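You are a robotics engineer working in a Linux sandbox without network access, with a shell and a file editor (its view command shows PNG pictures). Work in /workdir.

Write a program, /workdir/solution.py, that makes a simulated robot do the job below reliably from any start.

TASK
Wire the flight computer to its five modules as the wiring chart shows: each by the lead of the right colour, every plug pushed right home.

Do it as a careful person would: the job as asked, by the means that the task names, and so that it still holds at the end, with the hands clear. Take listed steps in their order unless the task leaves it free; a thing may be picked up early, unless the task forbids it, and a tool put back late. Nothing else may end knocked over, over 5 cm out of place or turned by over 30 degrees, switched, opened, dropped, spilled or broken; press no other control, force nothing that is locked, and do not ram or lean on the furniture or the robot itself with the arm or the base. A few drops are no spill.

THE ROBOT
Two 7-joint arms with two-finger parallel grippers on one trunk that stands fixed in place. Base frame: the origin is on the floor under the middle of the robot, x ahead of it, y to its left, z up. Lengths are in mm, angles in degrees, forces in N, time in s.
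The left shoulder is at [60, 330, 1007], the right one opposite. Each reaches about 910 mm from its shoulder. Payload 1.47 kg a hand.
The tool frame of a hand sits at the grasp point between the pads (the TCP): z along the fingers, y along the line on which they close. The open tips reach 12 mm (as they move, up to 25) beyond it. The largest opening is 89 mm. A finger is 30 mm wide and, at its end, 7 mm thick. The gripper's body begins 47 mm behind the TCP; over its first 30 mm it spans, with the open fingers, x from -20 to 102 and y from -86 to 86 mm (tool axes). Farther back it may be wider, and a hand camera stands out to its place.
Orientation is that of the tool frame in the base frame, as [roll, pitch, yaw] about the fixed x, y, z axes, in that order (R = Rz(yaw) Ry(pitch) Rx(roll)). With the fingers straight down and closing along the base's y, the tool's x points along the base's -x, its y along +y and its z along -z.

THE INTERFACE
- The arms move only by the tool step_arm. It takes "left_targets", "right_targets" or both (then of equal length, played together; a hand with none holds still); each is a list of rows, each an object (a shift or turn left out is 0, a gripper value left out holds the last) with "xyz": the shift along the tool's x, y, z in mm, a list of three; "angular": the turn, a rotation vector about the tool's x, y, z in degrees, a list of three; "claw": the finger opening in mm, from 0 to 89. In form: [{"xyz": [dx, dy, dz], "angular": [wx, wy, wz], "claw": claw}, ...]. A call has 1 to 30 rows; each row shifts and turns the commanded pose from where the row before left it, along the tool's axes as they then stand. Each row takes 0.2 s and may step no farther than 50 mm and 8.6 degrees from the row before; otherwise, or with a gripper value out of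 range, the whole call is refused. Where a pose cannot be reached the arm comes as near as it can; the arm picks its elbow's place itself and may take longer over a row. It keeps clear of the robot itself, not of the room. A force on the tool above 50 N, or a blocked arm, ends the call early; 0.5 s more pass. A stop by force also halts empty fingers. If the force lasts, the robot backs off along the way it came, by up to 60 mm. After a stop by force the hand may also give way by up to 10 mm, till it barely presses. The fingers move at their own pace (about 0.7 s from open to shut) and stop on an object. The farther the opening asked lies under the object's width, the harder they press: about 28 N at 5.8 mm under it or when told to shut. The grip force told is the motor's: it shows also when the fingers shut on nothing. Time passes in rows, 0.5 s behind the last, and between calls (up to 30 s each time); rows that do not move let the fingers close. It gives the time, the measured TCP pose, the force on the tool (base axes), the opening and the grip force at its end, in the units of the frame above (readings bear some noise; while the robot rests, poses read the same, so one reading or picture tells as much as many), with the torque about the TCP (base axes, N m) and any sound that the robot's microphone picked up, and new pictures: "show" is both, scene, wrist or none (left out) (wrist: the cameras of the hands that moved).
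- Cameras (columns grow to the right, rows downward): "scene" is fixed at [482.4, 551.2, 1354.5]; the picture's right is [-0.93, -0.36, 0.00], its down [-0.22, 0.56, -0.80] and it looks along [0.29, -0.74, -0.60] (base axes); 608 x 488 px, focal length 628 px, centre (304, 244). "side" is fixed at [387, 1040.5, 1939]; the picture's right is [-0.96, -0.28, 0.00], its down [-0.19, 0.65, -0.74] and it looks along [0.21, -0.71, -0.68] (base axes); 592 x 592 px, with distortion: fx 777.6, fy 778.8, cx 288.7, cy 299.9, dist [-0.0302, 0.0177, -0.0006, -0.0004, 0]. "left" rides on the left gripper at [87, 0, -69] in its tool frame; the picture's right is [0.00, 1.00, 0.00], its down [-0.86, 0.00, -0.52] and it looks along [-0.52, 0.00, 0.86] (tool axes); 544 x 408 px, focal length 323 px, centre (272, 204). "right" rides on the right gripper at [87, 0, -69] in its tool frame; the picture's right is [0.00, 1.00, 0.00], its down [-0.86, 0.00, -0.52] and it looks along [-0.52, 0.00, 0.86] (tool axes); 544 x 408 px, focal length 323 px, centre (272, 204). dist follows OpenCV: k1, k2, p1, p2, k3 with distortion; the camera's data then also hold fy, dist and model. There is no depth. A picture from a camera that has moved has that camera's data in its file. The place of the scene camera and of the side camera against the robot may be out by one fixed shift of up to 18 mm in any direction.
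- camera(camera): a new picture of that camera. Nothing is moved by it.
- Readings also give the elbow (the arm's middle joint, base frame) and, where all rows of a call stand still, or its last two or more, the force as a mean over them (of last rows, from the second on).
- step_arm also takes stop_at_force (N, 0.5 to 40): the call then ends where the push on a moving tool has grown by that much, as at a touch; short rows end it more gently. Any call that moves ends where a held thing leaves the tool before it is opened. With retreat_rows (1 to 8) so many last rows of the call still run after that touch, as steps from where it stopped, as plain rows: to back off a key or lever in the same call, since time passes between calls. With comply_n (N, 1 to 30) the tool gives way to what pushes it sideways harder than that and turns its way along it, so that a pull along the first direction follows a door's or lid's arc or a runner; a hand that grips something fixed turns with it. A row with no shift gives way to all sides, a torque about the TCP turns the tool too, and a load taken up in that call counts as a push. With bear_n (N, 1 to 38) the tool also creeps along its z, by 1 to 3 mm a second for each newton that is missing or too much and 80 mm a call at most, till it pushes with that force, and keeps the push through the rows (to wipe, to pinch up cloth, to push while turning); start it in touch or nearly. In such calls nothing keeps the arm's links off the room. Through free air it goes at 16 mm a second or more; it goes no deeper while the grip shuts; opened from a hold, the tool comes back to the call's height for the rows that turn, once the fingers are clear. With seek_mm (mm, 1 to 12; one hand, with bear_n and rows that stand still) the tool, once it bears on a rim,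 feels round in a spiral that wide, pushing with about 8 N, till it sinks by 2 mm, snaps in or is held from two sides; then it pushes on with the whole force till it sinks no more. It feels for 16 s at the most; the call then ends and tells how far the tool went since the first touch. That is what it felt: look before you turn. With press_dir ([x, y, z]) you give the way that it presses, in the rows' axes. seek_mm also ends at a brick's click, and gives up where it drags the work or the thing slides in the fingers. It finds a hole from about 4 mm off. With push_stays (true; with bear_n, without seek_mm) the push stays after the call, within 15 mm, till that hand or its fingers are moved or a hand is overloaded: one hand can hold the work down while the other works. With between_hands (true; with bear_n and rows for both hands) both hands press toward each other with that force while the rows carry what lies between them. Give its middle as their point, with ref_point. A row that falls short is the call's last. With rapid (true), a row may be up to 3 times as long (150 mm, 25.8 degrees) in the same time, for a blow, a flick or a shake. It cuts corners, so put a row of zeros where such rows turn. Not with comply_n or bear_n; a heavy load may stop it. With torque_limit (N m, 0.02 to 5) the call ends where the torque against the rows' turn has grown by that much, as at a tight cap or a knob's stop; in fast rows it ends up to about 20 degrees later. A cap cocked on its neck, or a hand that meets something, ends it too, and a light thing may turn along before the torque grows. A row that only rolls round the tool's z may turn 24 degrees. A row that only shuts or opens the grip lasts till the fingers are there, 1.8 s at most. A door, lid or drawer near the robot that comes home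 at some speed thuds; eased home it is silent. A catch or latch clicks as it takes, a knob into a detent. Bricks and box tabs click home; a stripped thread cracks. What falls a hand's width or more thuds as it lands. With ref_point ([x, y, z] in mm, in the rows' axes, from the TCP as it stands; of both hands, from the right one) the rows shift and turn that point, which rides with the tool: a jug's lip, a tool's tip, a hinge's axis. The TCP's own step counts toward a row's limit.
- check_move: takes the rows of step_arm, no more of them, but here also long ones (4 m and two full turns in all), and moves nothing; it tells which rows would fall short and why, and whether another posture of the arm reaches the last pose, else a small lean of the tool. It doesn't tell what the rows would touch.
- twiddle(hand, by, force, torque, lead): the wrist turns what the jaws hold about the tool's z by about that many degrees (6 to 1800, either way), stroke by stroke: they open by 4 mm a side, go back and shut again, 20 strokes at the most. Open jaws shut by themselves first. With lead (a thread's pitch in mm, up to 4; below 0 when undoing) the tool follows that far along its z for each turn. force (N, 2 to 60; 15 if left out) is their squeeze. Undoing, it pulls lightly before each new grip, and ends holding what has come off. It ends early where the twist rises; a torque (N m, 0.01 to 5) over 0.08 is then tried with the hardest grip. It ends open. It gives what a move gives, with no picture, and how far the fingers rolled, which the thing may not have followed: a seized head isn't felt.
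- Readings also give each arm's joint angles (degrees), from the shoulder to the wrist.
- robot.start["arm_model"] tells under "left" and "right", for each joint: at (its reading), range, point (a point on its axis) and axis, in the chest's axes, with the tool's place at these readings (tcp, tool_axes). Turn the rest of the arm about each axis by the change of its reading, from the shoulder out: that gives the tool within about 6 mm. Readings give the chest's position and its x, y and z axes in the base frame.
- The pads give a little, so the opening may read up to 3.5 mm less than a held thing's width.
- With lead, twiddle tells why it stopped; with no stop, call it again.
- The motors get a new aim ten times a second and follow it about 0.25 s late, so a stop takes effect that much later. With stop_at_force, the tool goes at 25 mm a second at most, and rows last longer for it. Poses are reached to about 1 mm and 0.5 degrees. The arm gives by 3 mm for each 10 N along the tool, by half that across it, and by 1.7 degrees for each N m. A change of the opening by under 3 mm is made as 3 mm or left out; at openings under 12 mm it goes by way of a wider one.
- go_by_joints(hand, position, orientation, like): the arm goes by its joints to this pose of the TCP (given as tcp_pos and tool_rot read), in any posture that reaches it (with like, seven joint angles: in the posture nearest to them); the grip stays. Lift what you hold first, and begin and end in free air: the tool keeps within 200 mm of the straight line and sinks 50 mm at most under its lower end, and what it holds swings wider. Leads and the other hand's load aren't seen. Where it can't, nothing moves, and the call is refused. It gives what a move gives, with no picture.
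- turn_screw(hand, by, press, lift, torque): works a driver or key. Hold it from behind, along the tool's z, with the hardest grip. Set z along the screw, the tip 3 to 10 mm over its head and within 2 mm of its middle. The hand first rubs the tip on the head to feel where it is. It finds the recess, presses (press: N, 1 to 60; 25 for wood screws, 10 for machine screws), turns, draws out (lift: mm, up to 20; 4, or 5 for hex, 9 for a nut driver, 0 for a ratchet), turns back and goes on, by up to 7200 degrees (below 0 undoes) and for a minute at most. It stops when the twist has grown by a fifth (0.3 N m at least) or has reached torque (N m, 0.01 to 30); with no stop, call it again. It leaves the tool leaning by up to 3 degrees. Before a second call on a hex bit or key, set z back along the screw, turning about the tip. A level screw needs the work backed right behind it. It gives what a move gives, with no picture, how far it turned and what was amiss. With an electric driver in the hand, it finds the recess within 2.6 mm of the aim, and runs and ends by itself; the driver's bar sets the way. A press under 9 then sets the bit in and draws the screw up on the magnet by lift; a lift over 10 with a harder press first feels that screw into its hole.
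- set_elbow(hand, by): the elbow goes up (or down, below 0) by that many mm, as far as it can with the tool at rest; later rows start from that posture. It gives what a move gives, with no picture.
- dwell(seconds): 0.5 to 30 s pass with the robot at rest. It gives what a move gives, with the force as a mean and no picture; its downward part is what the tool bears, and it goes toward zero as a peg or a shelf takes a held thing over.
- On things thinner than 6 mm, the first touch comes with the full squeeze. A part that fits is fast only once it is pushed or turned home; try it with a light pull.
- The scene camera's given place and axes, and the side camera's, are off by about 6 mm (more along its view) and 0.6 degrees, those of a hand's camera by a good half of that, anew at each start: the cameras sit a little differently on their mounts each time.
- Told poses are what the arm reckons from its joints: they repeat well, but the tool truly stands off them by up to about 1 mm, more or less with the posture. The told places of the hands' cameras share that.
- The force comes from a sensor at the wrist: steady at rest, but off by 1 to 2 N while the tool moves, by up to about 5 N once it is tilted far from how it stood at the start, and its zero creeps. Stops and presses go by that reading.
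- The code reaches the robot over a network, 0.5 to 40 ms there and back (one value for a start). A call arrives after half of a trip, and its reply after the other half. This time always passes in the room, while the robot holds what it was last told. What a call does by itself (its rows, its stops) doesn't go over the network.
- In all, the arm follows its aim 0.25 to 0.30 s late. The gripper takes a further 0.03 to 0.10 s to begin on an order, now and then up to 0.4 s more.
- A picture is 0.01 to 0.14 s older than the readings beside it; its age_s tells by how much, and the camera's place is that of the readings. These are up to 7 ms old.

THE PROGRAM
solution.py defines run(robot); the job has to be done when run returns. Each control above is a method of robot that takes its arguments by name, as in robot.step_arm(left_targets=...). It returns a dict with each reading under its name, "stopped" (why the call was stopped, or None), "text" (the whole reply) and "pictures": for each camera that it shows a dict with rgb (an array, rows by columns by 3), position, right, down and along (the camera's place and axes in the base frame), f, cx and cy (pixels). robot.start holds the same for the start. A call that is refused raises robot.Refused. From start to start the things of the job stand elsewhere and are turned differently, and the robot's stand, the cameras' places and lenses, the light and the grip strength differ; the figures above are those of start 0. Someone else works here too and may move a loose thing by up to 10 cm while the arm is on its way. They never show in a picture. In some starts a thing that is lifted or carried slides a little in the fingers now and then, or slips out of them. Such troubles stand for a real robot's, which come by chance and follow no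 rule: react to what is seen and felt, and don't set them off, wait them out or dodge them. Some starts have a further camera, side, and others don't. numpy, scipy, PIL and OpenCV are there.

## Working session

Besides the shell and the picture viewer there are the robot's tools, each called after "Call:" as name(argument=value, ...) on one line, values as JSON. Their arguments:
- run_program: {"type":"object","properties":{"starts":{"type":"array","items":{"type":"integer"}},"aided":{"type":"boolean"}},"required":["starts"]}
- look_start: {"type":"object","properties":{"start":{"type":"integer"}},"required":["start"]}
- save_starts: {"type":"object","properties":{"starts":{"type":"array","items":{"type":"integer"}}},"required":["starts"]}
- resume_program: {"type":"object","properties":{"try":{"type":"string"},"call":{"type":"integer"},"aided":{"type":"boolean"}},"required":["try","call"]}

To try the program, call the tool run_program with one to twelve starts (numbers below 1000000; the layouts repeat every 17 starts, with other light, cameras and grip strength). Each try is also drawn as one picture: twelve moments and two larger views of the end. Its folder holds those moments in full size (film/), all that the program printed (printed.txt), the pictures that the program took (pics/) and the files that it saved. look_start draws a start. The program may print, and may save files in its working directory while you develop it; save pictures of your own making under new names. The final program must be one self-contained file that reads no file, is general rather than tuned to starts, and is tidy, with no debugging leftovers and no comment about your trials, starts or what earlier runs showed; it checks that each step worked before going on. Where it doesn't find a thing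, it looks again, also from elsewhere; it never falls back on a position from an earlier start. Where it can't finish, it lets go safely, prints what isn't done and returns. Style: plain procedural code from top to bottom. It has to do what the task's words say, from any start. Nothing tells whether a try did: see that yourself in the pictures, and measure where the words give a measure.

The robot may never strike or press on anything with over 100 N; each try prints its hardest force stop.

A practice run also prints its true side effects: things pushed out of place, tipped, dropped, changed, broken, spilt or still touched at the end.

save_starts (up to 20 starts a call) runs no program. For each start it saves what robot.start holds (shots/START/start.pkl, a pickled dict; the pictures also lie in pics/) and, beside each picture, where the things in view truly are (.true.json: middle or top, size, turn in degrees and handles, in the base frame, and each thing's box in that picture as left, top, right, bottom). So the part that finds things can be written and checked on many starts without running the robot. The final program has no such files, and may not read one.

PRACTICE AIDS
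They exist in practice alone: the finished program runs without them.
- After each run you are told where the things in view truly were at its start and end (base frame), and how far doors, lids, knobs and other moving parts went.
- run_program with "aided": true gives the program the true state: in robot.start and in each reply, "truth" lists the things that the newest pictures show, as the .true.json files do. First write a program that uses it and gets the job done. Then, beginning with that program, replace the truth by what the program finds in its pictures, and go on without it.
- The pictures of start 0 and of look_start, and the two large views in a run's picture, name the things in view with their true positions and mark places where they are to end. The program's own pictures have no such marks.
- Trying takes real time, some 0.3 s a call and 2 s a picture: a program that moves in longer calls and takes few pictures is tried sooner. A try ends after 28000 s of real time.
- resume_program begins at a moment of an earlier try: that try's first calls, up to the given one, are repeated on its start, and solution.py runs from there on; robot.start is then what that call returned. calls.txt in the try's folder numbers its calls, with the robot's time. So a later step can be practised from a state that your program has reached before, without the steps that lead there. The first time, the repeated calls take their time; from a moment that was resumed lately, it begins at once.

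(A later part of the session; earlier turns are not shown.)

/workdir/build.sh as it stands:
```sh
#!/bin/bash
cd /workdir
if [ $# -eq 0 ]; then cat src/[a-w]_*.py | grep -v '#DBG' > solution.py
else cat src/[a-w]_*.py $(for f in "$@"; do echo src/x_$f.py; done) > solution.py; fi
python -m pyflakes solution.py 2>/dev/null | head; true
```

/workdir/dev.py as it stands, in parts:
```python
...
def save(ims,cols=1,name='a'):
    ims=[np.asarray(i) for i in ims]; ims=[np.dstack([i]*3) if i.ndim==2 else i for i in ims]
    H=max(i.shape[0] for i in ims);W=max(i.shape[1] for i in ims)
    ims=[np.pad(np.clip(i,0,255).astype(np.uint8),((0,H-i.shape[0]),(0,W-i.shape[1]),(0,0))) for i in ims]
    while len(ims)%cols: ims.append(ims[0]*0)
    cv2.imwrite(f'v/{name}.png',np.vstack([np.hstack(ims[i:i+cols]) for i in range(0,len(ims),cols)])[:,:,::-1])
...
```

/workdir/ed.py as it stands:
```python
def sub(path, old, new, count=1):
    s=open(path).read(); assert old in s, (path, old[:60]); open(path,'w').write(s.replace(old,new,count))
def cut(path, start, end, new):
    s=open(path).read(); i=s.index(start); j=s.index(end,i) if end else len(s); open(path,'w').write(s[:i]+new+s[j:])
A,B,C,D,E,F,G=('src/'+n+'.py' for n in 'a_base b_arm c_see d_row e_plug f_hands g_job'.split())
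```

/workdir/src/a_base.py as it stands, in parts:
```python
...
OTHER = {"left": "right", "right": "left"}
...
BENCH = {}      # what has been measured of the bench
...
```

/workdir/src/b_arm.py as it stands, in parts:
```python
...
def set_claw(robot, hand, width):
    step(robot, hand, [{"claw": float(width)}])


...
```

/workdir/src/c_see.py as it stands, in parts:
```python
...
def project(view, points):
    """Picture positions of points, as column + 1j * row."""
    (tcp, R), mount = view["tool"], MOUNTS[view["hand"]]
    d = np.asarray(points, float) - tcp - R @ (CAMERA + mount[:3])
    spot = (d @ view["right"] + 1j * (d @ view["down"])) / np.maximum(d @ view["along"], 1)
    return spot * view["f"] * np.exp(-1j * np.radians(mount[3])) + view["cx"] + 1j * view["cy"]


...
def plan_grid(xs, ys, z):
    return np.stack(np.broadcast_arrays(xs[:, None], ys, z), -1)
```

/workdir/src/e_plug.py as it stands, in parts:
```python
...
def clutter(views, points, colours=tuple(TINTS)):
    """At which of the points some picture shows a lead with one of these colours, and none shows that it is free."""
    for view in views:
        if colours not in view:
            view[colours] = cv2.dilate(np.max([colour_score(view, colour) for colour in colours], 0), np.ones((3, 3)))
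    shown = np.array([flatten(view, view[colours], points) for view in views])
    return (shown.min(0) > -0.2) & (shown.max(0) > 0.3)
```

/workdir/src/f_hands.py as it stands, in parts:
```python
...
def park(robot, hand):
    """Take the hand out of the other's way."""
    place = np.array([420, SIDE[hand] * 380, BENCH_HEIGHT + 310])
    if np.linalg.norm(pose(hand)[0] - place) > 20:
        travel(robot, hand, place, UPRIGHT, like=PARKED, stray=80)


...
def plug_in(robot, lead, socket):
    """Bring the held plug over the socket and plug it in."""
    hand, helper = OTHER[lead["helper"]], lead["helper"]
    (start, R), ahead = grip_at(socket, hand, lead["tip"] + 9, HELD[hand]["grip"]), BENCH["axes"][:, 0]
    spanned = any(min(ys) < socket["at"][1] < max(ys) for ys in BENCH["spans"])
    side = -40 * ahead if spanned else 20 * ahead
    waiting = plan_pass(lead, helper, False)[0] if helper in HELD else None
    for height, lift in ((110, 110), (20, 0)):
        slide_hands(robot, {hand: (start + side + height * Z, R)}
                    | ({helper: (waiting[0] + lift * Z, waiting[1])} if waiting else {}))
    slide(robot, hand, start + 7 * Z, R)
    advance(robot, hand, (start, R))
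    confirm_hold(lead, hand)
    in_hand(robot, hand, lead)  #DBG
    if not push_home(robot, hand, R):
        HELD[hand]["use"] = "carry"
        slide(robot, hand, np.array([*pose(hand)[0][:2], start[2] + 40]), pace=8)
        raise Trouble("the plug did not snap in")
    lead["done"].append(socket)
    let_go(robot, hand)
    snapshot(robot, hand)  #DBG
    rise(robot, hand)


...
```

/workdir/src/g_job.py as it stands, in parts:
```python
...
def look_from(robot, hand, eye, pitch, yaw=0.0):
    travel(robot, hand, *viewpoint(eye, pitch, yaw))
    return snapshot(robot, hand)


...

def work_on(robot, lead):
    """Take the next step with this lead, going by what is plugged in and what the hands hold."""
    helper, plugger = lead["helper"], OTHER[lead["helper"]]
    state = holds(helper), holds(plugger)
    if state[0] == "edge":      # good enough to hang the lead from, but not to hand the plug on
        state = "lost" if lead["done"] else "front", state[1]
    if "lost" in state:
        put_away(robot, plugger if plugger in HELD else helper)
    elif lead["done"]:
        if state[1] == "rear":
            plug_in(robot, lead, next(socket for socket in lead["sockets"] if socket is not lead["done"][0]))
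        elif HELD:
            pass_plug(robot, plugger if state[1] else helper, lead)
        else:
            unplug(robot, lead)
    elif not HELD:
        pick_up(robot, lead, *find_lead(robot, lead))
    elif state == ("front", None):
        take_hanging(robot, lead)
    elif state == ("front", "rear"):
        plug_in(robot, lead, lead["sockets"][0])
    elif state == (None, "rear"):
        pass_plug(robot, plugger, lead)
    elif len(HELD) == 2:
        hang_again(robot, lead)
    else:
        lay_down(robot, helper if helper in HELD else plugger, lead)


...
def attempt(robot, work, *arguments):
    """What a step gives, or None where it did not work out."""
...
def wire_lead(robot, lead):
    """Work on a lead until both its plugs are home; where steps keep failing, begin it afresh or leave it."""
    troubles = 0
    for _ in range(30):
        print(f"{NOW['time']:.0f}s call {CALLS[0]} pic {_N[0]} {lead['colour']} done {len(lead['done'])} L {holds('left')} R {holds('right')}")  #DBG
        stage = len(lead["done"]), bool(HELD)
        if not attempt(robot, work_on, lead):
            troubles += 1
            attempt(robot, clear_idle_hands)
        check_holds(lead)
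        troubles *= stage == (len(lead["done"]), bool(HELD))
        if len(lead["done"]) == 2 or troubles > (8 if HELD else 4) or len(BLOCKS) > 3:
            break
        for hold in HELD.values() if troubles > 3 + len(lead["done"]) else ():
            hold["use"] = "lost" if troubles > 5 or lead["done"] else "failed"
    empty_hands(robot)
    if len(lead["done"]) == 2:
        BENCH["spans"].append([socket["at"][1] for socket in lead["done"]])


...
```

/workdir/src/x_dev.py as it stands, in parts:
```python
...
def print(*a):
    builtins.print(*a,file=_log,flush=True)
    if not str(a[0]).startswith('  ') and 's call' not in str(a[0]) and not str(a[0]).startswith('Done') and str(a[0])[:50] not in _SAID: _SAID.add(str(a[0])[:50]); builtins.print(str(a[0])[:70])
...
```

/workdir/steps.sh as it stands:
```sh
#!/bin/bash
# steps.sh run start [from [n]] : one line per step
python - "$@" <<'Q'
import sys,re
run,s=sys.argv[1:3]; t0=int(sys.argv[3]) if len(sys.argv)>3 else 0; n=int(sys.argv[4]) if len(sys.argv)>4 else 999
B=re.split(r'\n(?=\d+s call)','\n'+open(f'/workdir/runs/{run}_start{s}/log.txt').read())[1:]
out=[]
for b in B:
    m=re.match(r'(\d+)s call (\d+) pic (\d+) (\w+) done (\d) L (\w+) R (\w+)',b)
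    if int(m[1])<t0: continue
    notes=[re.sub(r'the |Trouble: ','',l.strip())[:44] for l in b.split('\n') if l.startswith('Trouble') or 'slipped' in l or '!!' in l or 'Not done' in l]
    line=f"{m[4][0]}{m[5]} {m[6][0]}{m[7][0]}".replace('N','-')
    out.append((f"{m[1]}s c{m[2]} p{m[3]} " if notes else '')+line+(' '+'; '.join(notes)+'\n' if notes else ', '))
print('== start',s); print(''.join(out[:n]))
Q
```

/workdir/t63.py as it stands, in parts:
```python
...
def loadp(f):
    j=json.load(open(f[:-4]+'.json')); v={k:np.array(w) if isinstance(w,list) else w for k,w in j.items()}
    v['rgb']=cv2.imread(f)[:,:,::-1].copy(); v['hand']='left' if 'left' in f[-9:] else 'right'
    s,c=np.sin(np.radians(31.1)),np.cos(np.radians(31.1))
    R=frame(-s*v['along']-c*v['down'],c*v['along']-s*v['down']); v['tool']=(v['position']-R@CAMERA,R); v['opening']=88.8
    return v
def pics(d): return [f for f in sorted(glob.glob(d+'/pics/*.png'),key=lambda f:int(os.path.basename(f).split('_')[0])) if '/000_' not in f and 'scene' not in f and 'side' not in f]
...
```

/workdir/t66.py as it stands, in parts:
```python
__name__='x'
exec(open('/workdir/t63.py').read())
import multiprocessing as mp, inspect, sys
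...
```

```bash
cd /workdir; ls runs/048_start2023; tail -130 runs/048_start2023/calls.txt | awk '{printf "%s:%s:%s ",$1,int($2),substr($4,1,2)}'; cat > t67.py <<'E'
__name__='x'
exec(open('/workdir/t63.py').read())
F=pics(sys.argv[1]); ims=[]; c=np.array(eval(sys.argv[2]),float); n=int(sys.argv[3])
for f in F[-n:]:
    v=loadp(f); w=project(v,c); d=(c-v['position'])@v['along']
    if d>50 and 20<w.real<524 and 20<w.imag<388:
        s=d/323*2.2; M=np.array([[s,0,110-s*w.real],[0,s,110-s*w.imag]]); im=cv2.warpAffine(v['rgb'],M,(220,220),flags=cv2.INTER_CUBIC)
        cv2.putText(im,os.path.basename(f)[:5],(3,14),0,.5,(255,255,0),1,cv2.LINE_AA); ims.append(im)
save(ims,7)
E
python t67.py runs/048_start2023 583,70,783 14
```

```text
calls.txt
film
film.png
pics
printed.txt
solution.py
496:730:ca 497:733:st 498:733:st 499:734:st 500:735:go 501:738:st 502:739:st 503:740:st 504:741:st 505:742:st 506:743:st 507:747:st 508:748:st 509:749:st 510:752:st 511:753:st 512:755:go 513:756:dw 514:756:ca 515:758:go 516:760:st 517:761:go 518:763:st 519:764:st 520:765:st 521:767:st 522:769:go 523:772:st 524:774:st 525:776:st 526:776:st 527:780:st 528:781:st 529:782:st 530:784:st 531:786:go 532:787:go 533:789:go 534:791:st 535:793:go 536:794:go 537:795:dw 538:795:ca 539:797:go 540:798:st 541:800:go 542:801:dw 543:801:ca 544:803:go 545:804:dw 546:804:ca 547:806:go 548:807:dw 549:807:ca 550:809:st 551:811:go 552:813:st 553:814:st 554:815:dw 555:815:ca 556:816:st 557:817:st 558:819:st 559:821:go 560:822:go 561:824:st 562:825:st 563:827:go 564:829:go 565:830:dw 566:830:ca 567:832:dw 568:833:dw 569:833:ca 570:835:go 571:837:go 572:838:dw 573:838:ca 574:839:st 575:840:go 576:841:dw 577:842:ca 578:844:st 579:845:st 580:847:go 581:850:st 582:851:st 583:852:st 584:853:st 585:854:st 586:861:st 587:862:st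 588:863:st 589:865:st 590:866:st 591:868:go 592:869:dw 593:869:ca 594:871:go 595:873:go 596:875:go 597:878:st 598:879:st 599:880:st 600:881:st 601:883:go 602:887:st 603:888:st 604:889:st 605:890:st 606:891:st 607:892:st 608:896:st 609:897:st 610:898:st 611:899:st 612:901:go 613:904:go 614:905:st 615:906:st 616:907:go 617:909:go 618:911:dw 619:911:ca 620:913:go 621:914:dw 622:914:ca 623:916:go 624:919:go 625:920:go 
```

View /workdir/v/a.png

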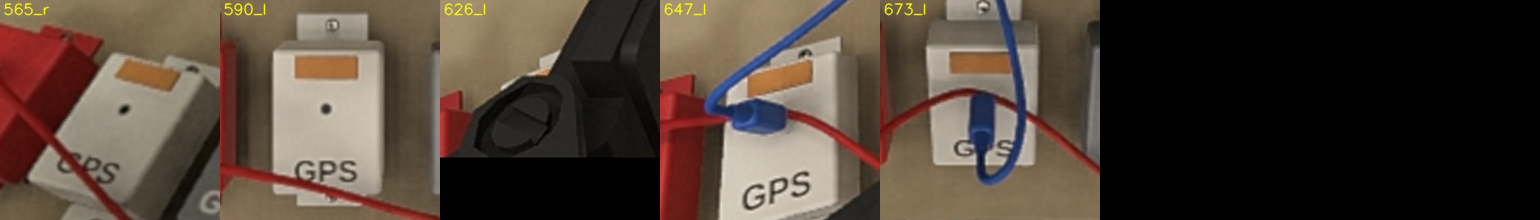

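```bash
cd /workdir; cp -r src old/v12_src; python - <<'E'
from ed import *
sub(G,'''def work_on(robot, lead):''','''def note_low_cords(robot, lead):
    """Note before which of the lead's sockets a cord hangs so low that the plug's tip would sweep it along."""
    hand, y = OTHER[lead["helper"]], np.mean([socket["at"][1] for socket in lead["sockets"]])
    park(robot, lead["helper"])
    set_claw(robot, hand, 89)
    views = [look_from(robot, hand, (BENCH["row_x"] + x, y, BENCH["table"] + 360), pitch)
             for x, pitch in ((-70, 0), (80, -25))]
    way_in = np.concatenate([plan_grid(np.arange(-46, -9, 2), np.arange(-4, 5, 4), z) for z in range(6, 47, 2)])
    for socket in lead["sockets"]:
        socket["draped"] = np.all([clutter([view], socket["at"] + way_in) for view in views], 0).sum() > 12
        print(f"   !! draped {lead['colour']} pic {_N[0] - 2} {socket['at']}", np.all([clutter([view], socket["at"] + way_in) for view in views], 0).sum())  #DBG


def work_on(robot, lead):''')
sub(G,'''    troubles = 0
    for _ in range(30):''','''    troubles = 0
    if BENCH["spans"]:
        attempt(robot, note_low_cords, lead)
    for _ in range(30):''')
sub(F,'''    side = -40 * ahead if spanned else 20 * ahead
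''','''    side = (-40 if spanned and not socket.get("draped") else 20) * ahead      # from the front, an arch is pushed aside
''')
E
./build.sh dev
```

```text
(no output)
```

Call:
run_program(starts=[2023,2024,2014,2022], aided=true)

```text
start 2023: the program ran to its end; ended at 1010 s after 775 calls; force stops 1, the hardest at 90 N; side effects: none; picture: runs/049_start2023/film.png
truly, at the start (base frame, mm): white lead middle [793.0, 135.0, 744.0]; white plug middle [681.0, 156.0, 745.0], turned -87.0 degrees; white plug middle [690.0, 100.0, 745.0], turned -86.0 degrees; yellow lead middle [818.0, 47.0, 744.0]; yellow plug middle [708.0, 41.0, 746.0], turned -71.0 degrees; yellow plug middle [719.0, -15.0, 746.0], turned -72.0 degrees; green lead middle [805.0, -101.0, 743.0]; green plug middle [695.0, -71.0, 746.0], turned -91.0 degrees; green plug middle [694.0, -127.0, 746.0], turned -91.0 degrees; blue lead middle [845.0, -226.0, 743.0]; blue plug middle [742.0, -180.0, 746.0], turned -87.0 degrees; blue plug middle [745.0, -236.0, 746.0], turned -87.0 degrees; red lead middle [841.0, -380.0, 743.0]; red plug middle [758.0, -355.0, 746.0], turned -117.0 degrees; red plug middle [732.0, -405.0, 746.0], turned -117.0 degrees; yellow camera box middle [385.0, 465.0, 758.0], turned -88.0 degrees
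truly, at the end (base frame, mm): white lead middle [629.0, -248.0, 805.0]; white plug middle [583.0, -315.0, 784.0], turned 180.0 degrees; white plug middle [583.0, -167.0, 783.0], turned 179.0 degrees; yellow lead middle [545.0, -149.0, 809.0]; yellow plug middle [583.0, -44.0, 781.0], turned 0.0 degrees; yellow plug middle [583.0, -240.0, 781.0], turned -179.0 degrees; green lead middle [625.0, -261.0, 825.0]; green plug middle [583.0, -126.0, 781.0], turned 179.0 degrees; green plug middle [583.0, -390.0, 781.0], turned 0.0 degrees; blue lead middle [637.0, 30.0, 799.0]; blue plug middle [583.0, 70.0, 781.0], turned 91.0 degrees; blue plug middle [583.0, -3.0, 781.0], turned 0.0 degrees; red lead middle [552.0, 23.0, 793.0]; red plug middle [582.0, -85.0, 783.0], turned -2.0 degrees; red plug middle [582.0, 145.0, 784.0], turned -89.0 degrees; red tape gun middle [464.0, 349.0, 769.0], turned 2.0 degrees
Trouble: the plug did not snap in
Trouble: the hanging plug was not taken across its thin side
Trouble: a move was stopped: stopped (right hand): the force on the to

start 2024: the program ran to its end; ended at 768 s after 619 calls; force stops 0; side effects: none; picture: runs/049_start2024/film.png
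truly, at the start (base frame, mm): white lead middle [826.0, 221.0, 743.0]; white plug middle [722.0, 262.0, 745.0], turned -97.0 degrees; white plug middle [715.0, 207.0, 745.0], turned -97.0 degrees; yellow lead middle [801.0, 114.0, 743.0]; yellow plug middle [687.0, 126.0, 746.0], turned -82.0 degrees; yellow plug middle [695.0, 70.0, 746.0], turned -82.0 degrees; green lead middle [788.0, 9.0, 743.0]; green plug middle [679.0, -22.0, 746.0], turned -60.0 degrees; green plug middle [707.0, -70.0, 746.0], turned -60.0 degrees; blue lead middle [790.0, -155.0, 743.0]; blue plug middle [689.0, -129.0, 746.0], turned -107.0 degrees; blue plug middle [673.0, -182.0, 746.0], turned -107.0 degrees; red lead middle [842.0, -245.0, 743.0]; red plug middle [740.0, -195.0, 746.0], turned -84.0 degrees; red plug middle [746.0, -250.0, 746.0], turned -85.0 degrees; red tape gun middle [464.0, 449.0, 769.0], turned 2.0 degrees
truly, at the end (base frame, mm): white lead middle [526.0, -147.0, 810.0]; white plug middle [583.0, -215.0, 783.0], turned 0.0 degrees; white plug middle [583.0, -67.0, 783.0], turned 180.0 degrees; yellow lead middle [551.0, -44.0, 799.0]; yellow plug middle [583.0, -140.0, 781.0], turned 0.0 degrees; yellow plug middle [583.0, 56.0, 781.0], turned 180.0 degrees; green lead middle [625.0, -161.0, 827.0]; green plug middle [583.0, -26.0, 781.0], turned 180.0 degrees; green plug middle [583.0, -290.0, 781.0], turned 0.0 degrees; blue lead middle [532.0, 153.0, 832.0]; blue plug middle [583.0, 97.0, 781.0], turned 1.0 degrees; blue plug middle [583.0, 170.0, 781.0], turned 179.0 degrees; red lead middle [616.0, 124.0, 797.0]; red plug middle [583.0, 245.0, 783.0], turned 89.0 degrees; red plug middle [583.0, 15.0, 783.0], turned 0.0 degrees; red tape gun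 middle [464.0, 449.0, 769.0], turned 2.0 degrees

start 2014: the program ran to its end; ended at 861 s after 700 calls; force stops 0; side effects: none; picture: runs/049_start2014/film.png
truly, at the start (base frame, mm): white lead middle [786.0, 169.0, 743.0]; white plug middle [677.0, 145.0, 745.0], turned -63.0 degrees; white plug middle [703.0, 95.0, 745.0], turned -63.0 degrees; yellow lead middle [796.0, 38.0, 743.0]; yellow plug middle [687.0, 4.0, 746.0], turned -58.0 degrees; yellow plug middle [717.0, -43.0, 746.0], turned -59.0 degrees; green lead middle [823.0, -174.0, 744.0]; green plug middle [734.0, -106.0, 746.0], turned -115.0 degrees; green plug middle [709.0, -156.0, 747.0], turned -116.0 degrees; blue lead middle [828.0, -204.0, 744.0]; blue plug middle [697.0, -200.0, 746.0], turned -84.0 degrees; blue plug middle [749.0, -271.0, 746.0], turned -73.0 degrees; red lead middle [869.0, -351.0, 742.0]; red plug middle [787.0, -320.0, 746.0], turned -75.0 degrees; red plug middle [801.0, -374.0, 746.0], turned -75.0 degrees; red tape gun middle [464.0, 349.0, 769.0], turned 2.0 degrees
truly, at the end (base frame, mm): white lead middle [643.0, -248.0, 815.0]; white plug middle [583.0, -167.0, 783.0], turned 179.0 degrees; white plug middle [583.0, -315.0, 784.0], turned 0.0 degrees; yellow lead middle [635.0, -148.0, 809.0]; yellow plug middle [583.0, -44.0, 781.0], turned 180.0 degrees; yellow plug middle [583.0, -240.0, 781.0], turned -1.0 degrees; green lead middle [625.0, -262.0, 828.0]; green plug middle [583.0, -126.0, 781.0], turned 180.0 degrees; green plug middle [583.0, -390.0, 782.0], turned 0.0 degrees; blue lead middle [646.0, 51.0, 835.0]; blue plug middle [583.0, 70.0, 781.0], turned -180.0 degrees; blue plug middle [583.0, -3.0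, 781.0], turned 0.0 degrees; red lead middle [623.0, 17.0, 806.0]; red plug middle [583.0, 145.0, 783.0], turned 91.0 degrees; red plug middle [583.0, -85.0, 783.0], turned 1.0 degrees; red tape gun middle [464.0, 349.0, 769.0], turned 2.0 degrees
Trouble: the hanging plug was not taken across its thin side

start 2022: the program ran to its end; ended at 836 s after 683 calls; force stops 0; side effects: none; picture: runs/049_start2022/film.png
truly, at the start (base frame, mm): white lead middle [790.0, 35.0, 743.0]; white plug middle [681.0, 61.0, 745.0], turned -89.0 degrees; white plug middle [682.0, 5.0, 745.0], turned -89.0 degrees; yellow lead middle [807.0, -58.0, 743.0]; yellow plug middle [694.0, -45.0, 746.0], turned -82.0 degrees; yellow plug middle [701.0, -100.0, 746.0], turned -82.0 degrees; green lead middle [788.0, -221.0, 743.0]; green plug middle [687.0, -169.0, 746.0], turned -103.0 degrees; green plug middle [675.0, -224.0, 746.0], turned -103.0 degrees; blue lead middle [842.0, -263.0, 744.0]; blue plug middle [733.0, -274.0, 746.0], turned -69.0 degrees; blue plug middle [753.0, -327.0, 746.0], turned -69.0 degrees; red lead middle [834.0, -407.0, 743.0]; red plug middle [722.0, -394.0, 746.0], turned -69.0 degrees; red plug middle [742.0, -447.0, 746.0], turned -69.0 degrees; red tape gun middle [464.0, 299.0, 769.0], turned 2.0 degrees
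truly, at the end (base frame, mm): white lead middle [525.0, -298.0, 813.0]; white plug middle [583.0, -365.0, 783.0], turned 0.0 degrees; white plug middle [583.0, -217.0, 783.0], turned -180.0 degrees; yellow lead middle [639.0, -196.0, 816.0]; yellow plug middle [583.0, -94.0, 781.0], turned -180.0 degrees; yellow plug middle [583.0, -290.0, 781.0], turned 0.0 degrees; green lead middle [625.0, -311.0, 831.0]; green plug middle [583.0, -176.0, 782.0], turned 180.0 degrees; green plug middle [583.0, -440.0, 782.0], turned 0.0 degrees; blue lead middle [644.0, 4.0, 843.0]; blue plug middle [583.0, 20.0, 781.0], turned -179.0 degrees; blue plug middle [583.0, -53.0, 781.0], turned 0.0 degrees; red lead middle [633.0, -21.0, 828.0]; red plug middle [583.0, 95.0, 783.0], turned 180.0 degrees; red plug middle [583.0, -135.0, 783.0], turned 0.0 degrees; yellow camera box middle [385.0, 415.0, 758.0], turned -88.0 degrees
Trouble: the hanging plug was not taken across its thin side
```

```bash
cd /workdir; ./steps.sh 049 2023 | head -120; grep -n -E "stopped|draped" runs/049_start*/log.txt | head -60
```

```text
== start 2023
w0 --, w0 f-, 136s c105 p23 w0 fr !! push snap False went [ -3.4  -1.6 -18.6] ; plug did not snap in
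w0 fc, w0 f-, w0 fr, w1 f-, 230s c177 p36 w1 -r !! draped yellow pic 38 [ 583.1 -238.9  769.; !! draped yellow pic 38 [582.9 -43.2 769.1] 
262s c199 p40 y0 -- !! stopped 226 step_arm stopped in row 4 (le
y0 c-, y0 --, 345s c263 p51 y0 f- hanging plug was not taken across its thin s
y0 f-, y0 fr, 425s c328 p63 y1 f- !! stopped 330 go_by_joints stopped (right h; !! elbow right [ 98.  69. -48. 128. 156.  -6; a move was stopped: stopped (right hand): fo
y1 f-, 467s c362 p66 y1 -r !! draped red pic 68 [582.6 145.4 768.6] 0; !! draped red pic 68 [582.8 -84.1 769.1] 0
r0 --, r0 -f, r0 rf, r1 -f, 604s c469 p86 r1 r- !! push snap False went [  3.3   0.  -19.8] ; plug did not snap in
r1 c-, r1 -f, 688s c525 p93 r1 r- !! push snap True went [  0.2  -0.5 -25.8] F; !! draped green pic 95 [ 583.1 -389.1  769.6; !! draped green pic 95 [ 582.8 -125.2  769.1
g0 --, g0 f-, g0 fr, g1 f-, 844s c641 p113 g1 -r !! draped blue pic 115 [582.4  70.3 768.6] 1; !! draped blue pic 115 [582.9  -2.1 769.1] 0
b0 --, b0 -f, b0 rf, b1 -f, b1 r-, 
runs/049_start2014/log.txt:32:   !! draped yellow pic 29 [ 583.4 -239.5  768.7] 3
runs/049_start2014/log.txt:33:   !! draped yellow pic 29 [583.7 -43.5 768.7] 0
runs/049_start2014/log.txt:66:   !! draped red pic 49 [583.8 145.6 768.6] 0
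runs/049_start2014/log.txt:67:   !! draped red pic 49 [583.8 -84.4 768.7] 0
runs/049_start2014/log.txt:99:   !! draped green pic 69 [ 583.2 -389.4  768.7] 0
runs/049_start2014/log.txt:100:   !! draped green pic 69 [ 583.7 -125.5  768.7] 0
runs/049_start2014/log.txt:154:   !! draped blue pic 103 [583.8  70.6 768.6] 0
runs/049_start2014/log.txt:155:   !! draped blue pic 103 [583.6  -2.3 768.7] 0
runs/049_start2022/log.txt:37:   !! draped yellow pic 34 [ 583.3 -290.3  768.3] 0
runs/049_start2022/log.txt:38:   !! draped yellow pic 34 [583.6 -94.2 768.8] 0
runs/049_start2022/log.txt:70:   !! draped red pic 54 [584.1  94.6 769.3] 0
runs/049_start2022/log.txt:71:   !! draped red pic 54 [ 583.6 -135.3  768.8] 0
runs/049_start2022/log.txt:114:   !! draped green pic 82 [ 583.2 -440.3  768.3] 0
runs/049_start2022/log.txt:115:   !! draped green pic 82 [ 583.5 -176.3  768.8] 0
runs/049_start2022/log.txt:122:   !! stopped 452 step_arm stopped in row 4 (right hand): the force on the tool changed by as much as was asked; the commanded pose now l
runs/049_start2022/log.txt:156:   !! draped blue pic 107 [583.8  19.6 769.3] 0
runs/049_start2022/log.txt:157:   !! draped blue pic 107 [583.6 -53.2 768.8] 0
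runs/049_start2023/log.txt:50:   !! draped yellow pic 38 [ 583.1 -238.9  769.6] 1
runs/049_start2023/log.txt:51:   !! draped yellow pic 38 [582.9 -43.2 769.1] 0
runs/049_start2023/log.txt:58:   !! stopped 226 step_arm stopped in row 4 (left hand): the force on the tool changed by as much as was asked; the commanded pose now li
runs/049_start2023/log.txt:93:   !! stopped 330 go_by_joints stopped (right hand): the force on the tool passed its limit at 90 N (the readings are from after the stop); t
runs/049_start2023/log.txt:95:Trouble: a move was stopped: stopped (right hand): the force on the tool passed its limit at 90 N (the readings are from after the stop); the commanded pose is now the measured one
runs/049_start2023/log.txt:107:   !! draped red pic 68 [582.6 145.4 768.6] 0
runs/049_start2023/log.txt:108:   !! draped red pic 68 [582.8 -84.1 769.1] 0
runs/049_start2023/log.txt:162:   !! draped green pic 95 [ 583.1 -389.1  769.6] 0
runs/049_start2023/log.txt:163:   !! draped green pic 95 [ 582.8 -125.2  769.1] 8
runs/049_start2023/log.txt:195:   !! draped blue pic 115 [582.4  70.3 768.6] 115
runs/049_start2023/log.txt:196:   !! draped blue pic 115 [582.9  -2.1 769.1] 0
runs/049_start2024/log.txt:34:   !! draped yellow pic 31 [ 583.8 -140.5  768.7] 0
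runs/049_start2024/log.txt:35:   !! draped yellow pic 31 [583.8  55.7 768.9] 0
runs/049_start2024/log.txt:70:   !! draped red pic 54 [583.5 245.2 769. ] 0
runs/049_start2024/log.txt:71:   !! draped red pic 54 [583.7  14.9 768.9] 0
runs/049_start2024/log.txt:103:   !! draped green pic 74 [ 583.5 -290.6  768.7] 0
runs/049_start2024/log.txt:104:   !! draped green pic 74 [583.7 -26.2 768.9] 9
runs/049_start2024/log.txt:136:   !! draped blue pic 94 [583.6 170.4 769. ] 0
runs/049_start2024/log.txt:137:   !! draped blue pic 94 [583.8  96.7 768.9] 0
```

```bash
cd /workdir; cat src/b_arm.py; wc -l src/*.py; cat first.sh steps.sh
```

```text
# ---------------------------------------------------------------- the arms

# Balls that cover a hand from its knuckles to its flange: x, y, z in the tool frame, radius.
HAND_BALLS = np.array([
    [0, -30, -35, 18], [0, 30, -35, 18], [0, -45, -75, 28], [0, 45, -75, 28],
    [0, -35, -110, 32], [0, 35, -110, 32], [0, 0, -160, 42], [-42, -15, -108, 24],
    [-42, 15, -108, 24], [103, 0, -84, 24], [65, 0, -125, 14]], float)
SEEDS = np.array([[0, 25, 0, 100, q5, q6, q7] for q5, q6 in ((0, 60), (0, -60), (-100, 70), (100, 70))
                  for q7 in (-120, 0, 120)], float)


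def load_arms(start):
    """Keep both arms' geometry in the base frame."""
    chest = np.array(start["chest position"], float)
    for hand in HANDS:
        model = start["arm_model"][hand]
        u, _, vt = np.linalg.svd(np.array(model["tool_axes"], float).T)
        ARMS[hand] = {"at": np.array(model["at"], float), "range": np.array(model["range"], float),
                      "axis": unit(model["axis"]), "point": np.array(model["point"], float) + chest,
                      "tcp": np.array(model["tcp"], float) + chest, "axes": u @ vt}


def forward(hand, q):
    """Tool poses, joint points and joint axes for rows of joint angles."""
    arm, q = ARMS[hand], np.atleast_2d(q)
    R, shift = np.tile(np.eye(3), (len(q), 1, 1)), np.zeros((len(q), 3))
    points, axes = np.empty((2, len(q), 7, 3))
    for j, (point, axis) in enumerate(zip(arm["point"], arm["axis"])):
        points[:, j], axes[:, j] = R @ point + shift, R @ axis
        K, a = np.cross(np.eye(3), axis), np.radians(q[:, j] - arm["at"][j])[:, None, None]
        R = R @ (np.eye(3) + np.sin(a) * K + (1 - np.cos(a)) * (K @ K))
        shift = points[:, j] - R @ point
    return R @ arm["tcp"] + shift, R @ arm["axes"], points, axes


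def inverse(hand, p, R, q, steps=36, stiffness=1.0):
    """Joint angles near the rows of q that reach the pose, and which of them do."""
    low, high = ARMS[hand]["range"].T
    q = rest = np.array(np.atleast_2d(q), float)
    for step in range(steps):
        tcp, axes, points, joint_axes = forward(hand, q)
        twist = Rotation.from_matrix(R @ axes.transpose(0, 2, 1)).as_rotvec()
        error = np.hstack([(p - tcp) / 250, twist * stiffness])
        Jt = np.concatenate([np.cross(joint_axes, tcp[:, None] - points) / 250, joint_axes * stiffness], 2)
        J, settling = Jt.transpose(0, 2, 1), step >= steps - 8
        Ji = Jt @ np.linalg.inv(J @ Jt + (1e-4 if settling else 1e-2) * np.eye(6))
        change = (Ji @ error[..., None])[..., 0]
        if not settling:
            pull = np.radians(0.2 * (rest - q) + np.maximum(low + 35 - q, 0) - np.maximum(q - high + 35, 0))
            change += pull - (Ji @ J @ pull[..., None])[..., 0]
        change /= np.maximum(1, 2 * np.abs(change).max(1))[:, None]
        q = np.clip(q + np.degrees(change), low + 2, high - 2)
    return q, np.linalg.norm(error, axis=1) < 0.004


def balls(hand, q):
    """Middles and radii of balls that cover the hand, the wrist and the forearm."""
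    tcp, R, points, _ = forward(hand, q)
    on_hand = tcp[:, None] + HAND_BALLS[:, :3] @ R.transpose(0, 2, 1)
    elbow, wrist, flange = points[:, 3], points[:, 5], tcp - 225 * R[:, :, 2]
    on_arm = np.stack([flange, wrist, (elbow + 2 * wrist) / 3, (2 * elbow + wrist) / 3, elbow], 1)
    return np.concatenate([on_hand, on_arm], 1), np.r_[HAND_BALLS[:, 3], 50, 58, 55, 60, 65]


def room_gap(hand, q):
    """The least distance from the arm to the bench, the modules and the room round them."""
    middles, radii = balls(hand, q)
    if "top" not in BENCH:
        return np.full(len(middles), 100.0)
    x, y, z = middles.transpose(2, 0, 1)
    beside_row = np.maximum(np.abs(x - BENCH["row_x"] + 15) - 45, 0)
    beside_bench = np.maximum(BENCH["row_y"][1] + 70 - y, 0)
    gaps = [z - BENCH["table"], np.hypot(beside_row, np.maximum(z - BENCH["top"], 0)), BENCH["wall"] - x,
            y - BENCH["row_y"][0] + 250, np.hypot(beside_bench, np.maximum(z - BENCH["table"] - 70, 0))]
    return (np.min(gaps, 0) - radii).min(1)


def arm_gap(hand, q, other_q):
    """The least distance between this arm at each row of q and the other arm."""
    (mine, radii), (others, _) = balls(hand, q), balls(OTHER[hand], other_q)
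    return (np.linalg.norm(mine[:, :, None] - others[:, None], axis=3) - radii[:, None] - radii).min((1, 2))


def postures(hand, poses, since=None, bend=42):
    """For each pose the easiest joint angles and what they cost; the cost is infinite out of reach."""
    since = joints(hand) if since is None else since
    seeds = np.vstack([SEEDS, since])
    p, R = (np.repeat(np.array(part, float), len(seeds), 0) for part in zip(*poses))
    q, reached = inverse(hand, p, R, np.tile(seeds, (len(poses), 1)))
    low, high = ARMS[hand]["range"].T
    gap = room_gap(hand, q)
    cost = (np.maximum(35 - np.minimum(q - low, high - q), 0).sum(1) + 0.15 * np.abs(q[:, 2])
            + np.maximum(30 - np.abs(q[:, 5]), 0) + np.maximum(55 - q[:, 3], 0) + np.maximum(15 - gap, 0)
            + np.maximum(np.abs(q[:, 2:5]) - (45, 145, 110), 0).sum(1) + 0.08 * np.abs(q - since).sum(1))
    cost = np.where(reached & (gap > 2) & (q[:, 3] > bend), cost, np.inf).reshape(len(poses), -1)
    best = np.arange(len(poses)), cost.argmin(1)
    return q.reshape(len(poses), -1, 7)[best], cost[best]


# ---------------------------------------------------------------- moving

class Trouble(Exception):
    """A step did not work out."""


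def call(robot, control, **arguments):
    """Use one of the robot's controls, keep its readings, and note any accident."""
    reply = getattr(robot, control)(**arguments)
    NOW.update({key: value for key, value in reply.items() if key != "pictures"})
    if "pop" in reply["text"]:
        POPS.append(NOW["time"])
    if "blocked" in str(reply["stopped"]):
        BLOCKS.append(NOW["time"])
    return reply


def pose(hand):
    return (np.array(NOW[hand + "_tcp_pos"], float),
            Rotation.from_euler("xyz", NOW[hand + "_tool_rot"], degrees=True).as_matrix())


def joints(hand):
    return np.array(NOW[hand + "_joint angles"], float)


def opening(hand):
    return NOW[hand + "_opening"]


def force(hand):
    return np.array(NOW[hand + "_contact_force"], float)


def step(robot, hand, rows, **options):
    return call(robot, "step_arm", **{hand + "_targets": rows}, **options)


def set_claw(robot, hand, width):
    step(robot, hand, [{"claw": float(width)}])


def slide_hands(robot, goals, pace=25, **options):
    """Move one tool or both along straight lines to these poses, by at most pace mm a row."""
    moves = {hand: (pose(hand)[1], p - pose(hand)[0], Rotation.from_matrix(pose(hand)[1].T @ R).as_rotvec(True))
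             for hand, (p, R) in goals.items()}
    count = max(max(np.linalg.norm(shift) / pace, np.linalg.norm(twist) / 6) for _, shift, twist in moves.values())
    count = int(np.clip(np.ceil(count), 1, 30))
    for hand, (R, shift, twist) in moves.items():
        axes = R @ Rotation.from_rotvec(np.outer(np.arange(count) / count, twist), degrees=True).as_matrix()
        options[hand + "_targets"] = [{"xyz": row.tolist(), "angular": (twist / count).tolist()}
                                      for row in shift / count @ axes]
    if call(robot, "step_arm", **options)["stopped"]:
        raise Trouble(f"a move was stopped: {NOW['stopped']}")


def slide(robot, hand, p, R=None, pace=25, **options):
    slide_hands(robot, {hand: (p, pose(hand)[1] if R is None else R)}, pace, **options)


def is_at(hand, tool, distance, angle):
    return np.linalg.norm(pose(hand)[0] - tool[0]) < distance and angle_between(pose(hand)[1], tool[1]) < angle


def advance(robot, hand, tool):
    """Move the last stretch to a pose and meet it closely; False where something is in the way."""
    free = force(hand)
    try:
        for _ in range(3):
            slide(robot, hand, *tool, stop_at_force=8)
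            if is_at(hand, tool, 0.7, 0.6) or np.linalg.norm(force(hand) - free) > 4:
                break
    except Trouble:
        return False
    return is_at(hand, tool, 2.5, 2.5)


def outwards(hand, tool, lean):
    """The pose with its fingers pointing so many degrees further away from the shoulder."""
    return tool[0], turn(np.cross(tool[0] - ARMS[hand]["point"][0], Z), lean) @ tool[1]


def leaning(hand, p, R, like):
    """The pose at p with the fingers pointing as much further outwards as it takes to reach it, and its posture."""
    for lean in range(0, 50, 7):
        q, reached = inverse(hand, *outwards(hand, (p, R), lean), like, 20)
        if reached[0] and q[0, 3] > 48:
            return *outwards(hand, (p, R), lean), q[0]
    raise Trouble(f"the {hand} hand cannot reach {np.round(p)}")


def route(hand, goal, stray):
    """Joint angles to pass through so that the TCP keeps near a straight line or an arch over it."""
    start = joints(hand)
    p0, p1 = forward(hand, [start, goal])[0]
    floor = min(10, *room_gap(hand, [start, goal])) - 1
    best, best_cost = None, np.inf
    for rise, legs in itertools.product((0, 50, 110), (1, 2, 3, 5)):
        share = np.linspace(0, 1, legs + 1)[:, None]
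        line = p0 + share * (p1 - p0) + np.sin(np.pi * share) * rise * Z
        way = start + share * (goal - start)
        if legs > 1:
            way[1:-1] = inverse(hand, line[1:-1], forward(hand, way[1:-1])[1], way[1:-1], 8, 0.3)[0]
        path, wanted = (np.concatenate(np.linspace(v[:-1], v[1:], 8, axis=1)) for v in (way, line))
        strayed = np.linalg.norm(forward(hand, path)[0] - wanted, axis=1).max()
        cost = (legs + rise / 40 + max(strayed - stray, 0) / 4 + max(floor - room_gap(hand, path).min(), 0) * 5
                + max(10 - arm_gap(hand, path, joints(OTHER[hand])).min(), 0) / 10
                + max(np.abs(np.diff(way, axis=0)).max() - 140, 0) / 10)
        if cost < best_cost:
            best, best_cost = way, cost
        if best_cost < 2:
            break
    return np.concatenate([np.linspace(a, b, 2 + int(np.abs(b - a).max() / 75))[1:] for a, b in zip(best, best[1:])])


def swing_to(robot, hand, p, R, q, elbow):
    """Go by the joints to a pose near by, and see that the elbow does not stand out towards the furniture."""
    try:
        call(robot, "go_by_joints", hand=hand, position=p.tolist(), like=q.tolist(),
             orientation=Rotation.from_matrix(R).as_euler("xyz", degrees=True).tolist())
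    except robot.Refused as refusal:  #DBG
        print(f'   !! refused {hand} {pose(hand)[0]} {joints(hand).round()} -> {p} {q.round()} {refusal}')  #DBG
        slide(robot, hand, p, R)  #DBG
    except robot.Refused:
        slide(robot, hand, p, R)
    stopped, sag = NOW["stopped"], elbow[2] - NOW[hand + "_elbow"][2]
    if sag > 100:
        print(f'   !! elbow {hand} {q.round()} got {joints(hand).round()}')  #DBG
        call(robot, "set_elbow", hand=hand, by=float(sag))
    if stopped:
        raise Trouble(f"a move was stopped: {stopped}")


def travel(robot, hand, p, R, like=None, stray=40):
    """Go by the joints to a pose in free air, in the posture nearest to like or else the easiest."""
    q, reached = (None, [False]) if like is None else inverse(hand, p, R, like, 14)
    if not reached[0] and hand not in HELD:
        q, cost = postures(hand, [(p, R)], bend=15)
        reached = np.isfinite(cost)
    if not reached[0]:
        raise Trouble(f"the {hand} hand cannot reach {np.round(p)}")
    way = route(hand, q[0], stray)
    points, axes, links, _ = forward(hand, way)
    points[-1], axes[-1] = p, R
    for point, tool, angles, elbow in zip(points, axes, way, links[:, 3]):
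        if angles[3] > 140 and angles[5] < -70:     # by the joints, an arm so tightly folded takes another posture
            slide(robot, hand, point, tool)
        else:
            swing_to(robot, hand, point, tool, angles, elbow)
    if not is_at(hand, (p, R), 10, 10):
        raise Trouble(f"the {hand} hand did not get to {np.round(p)}")


def viewpoint(eye, pitch, yaw=0.0):
    """The tool pose that puts the camera at eye, looking pitch degrees ahead of straight down."""
    R = turn(Z, yaw) @ turn(Y, -pitch - CAMERA_TILT) @ UPRIGHT
    return np.asarray(eye, float) - R @ CAMERA, R

   81 src/a_base.py
  258 src/b_arm.py
  105 src/c_see.py
  181 src/d_row.py
  175 src/e_plug.py
  575 src/f_hands.py
  215 src/g_job.py
   47 src/x_dev.py
   32 src/x_e1.py
   25 src/x_e2.py
   12 src/x_e3.py
    6 src/x_e4.py
   16 src/x_e5.py
   17 src/x_e7.py
   26 src/x_faults.py
   26 src/x_survey.py
 1797 total
#!/bin/bash
# first.sh run start from n : n blocks of the log, beginning one before the from-th troubled block
python - "$@" <<'Q'
import sys,re
run,s,k,n=sys.argv[1],sys.argv[2],int(sys.argv[3]),int(sys.argv[4])
B=re.split(r'\n(?=\d+s call)',open(f'/workdir/runs/{run}_start{s}/log.txt').read())
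bad=[i for i,b in enumerate(B) if 'Trouble' in b or 'slipped' in b or 'askew' in b]
i=max(bad[k]-1,0) if k<100 else next(i for i,b in enumerate(B) if b[0].isdigit() and int(b.split('s')[0])>=k)
print('== start',s)
for b in B[i:i+n]:
    print('\n'.join(re.sub(r' q \[.*','',re.sub(r' +',' ',l)).replace('off(way,side,tail) ','')[:150] for l in b.split('\n') if l.strip() and not re.match(r' *(moved|both|kinked|socket)',l)))
Q
#!/bin/bash
# steps.sh run start [from [n]] : one line per step
python - "$@" <<'Q'
import sys,re
run,s=sys.argv[1:3]; t0=int(sys.argv[3]) if len(sys.argv)>3 else 0; n=int(sys.argv[4]) if len(sys.argv)>4 else 999
B=re.split(r'\n(?=\d+s call)','\n'+open(f'/workdir/runs/{run}_start{s}/log.txt').read())[1:]
out=[]
for b in B:
    m=re.match(r'(\d+)s call (\d+) pic (\d+) (\w+) done (\d) L (\w+) R (\w+)',b)
    if int(m[1])<t0: continue
    notes=[re.sub(r'the |Trouble: ','',l.strip())[:44] for l in b.split('\n') if l.startswith('Trouble') or 'slipped' in l or '!!' in l or 'Not done' in l]
    line=f"{m[4][0]}{m[5]} {m[6][0]}{m[7][0]}".replace('N','-')
    out.append((f"{m[1]}s c{m[2]} p{m[3]} " if notes else '')+line+(' '+'; '.join(notes)+'\n' if notes else ', '))
print('== start',s); print(''.join(out[:n]))
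Q
```

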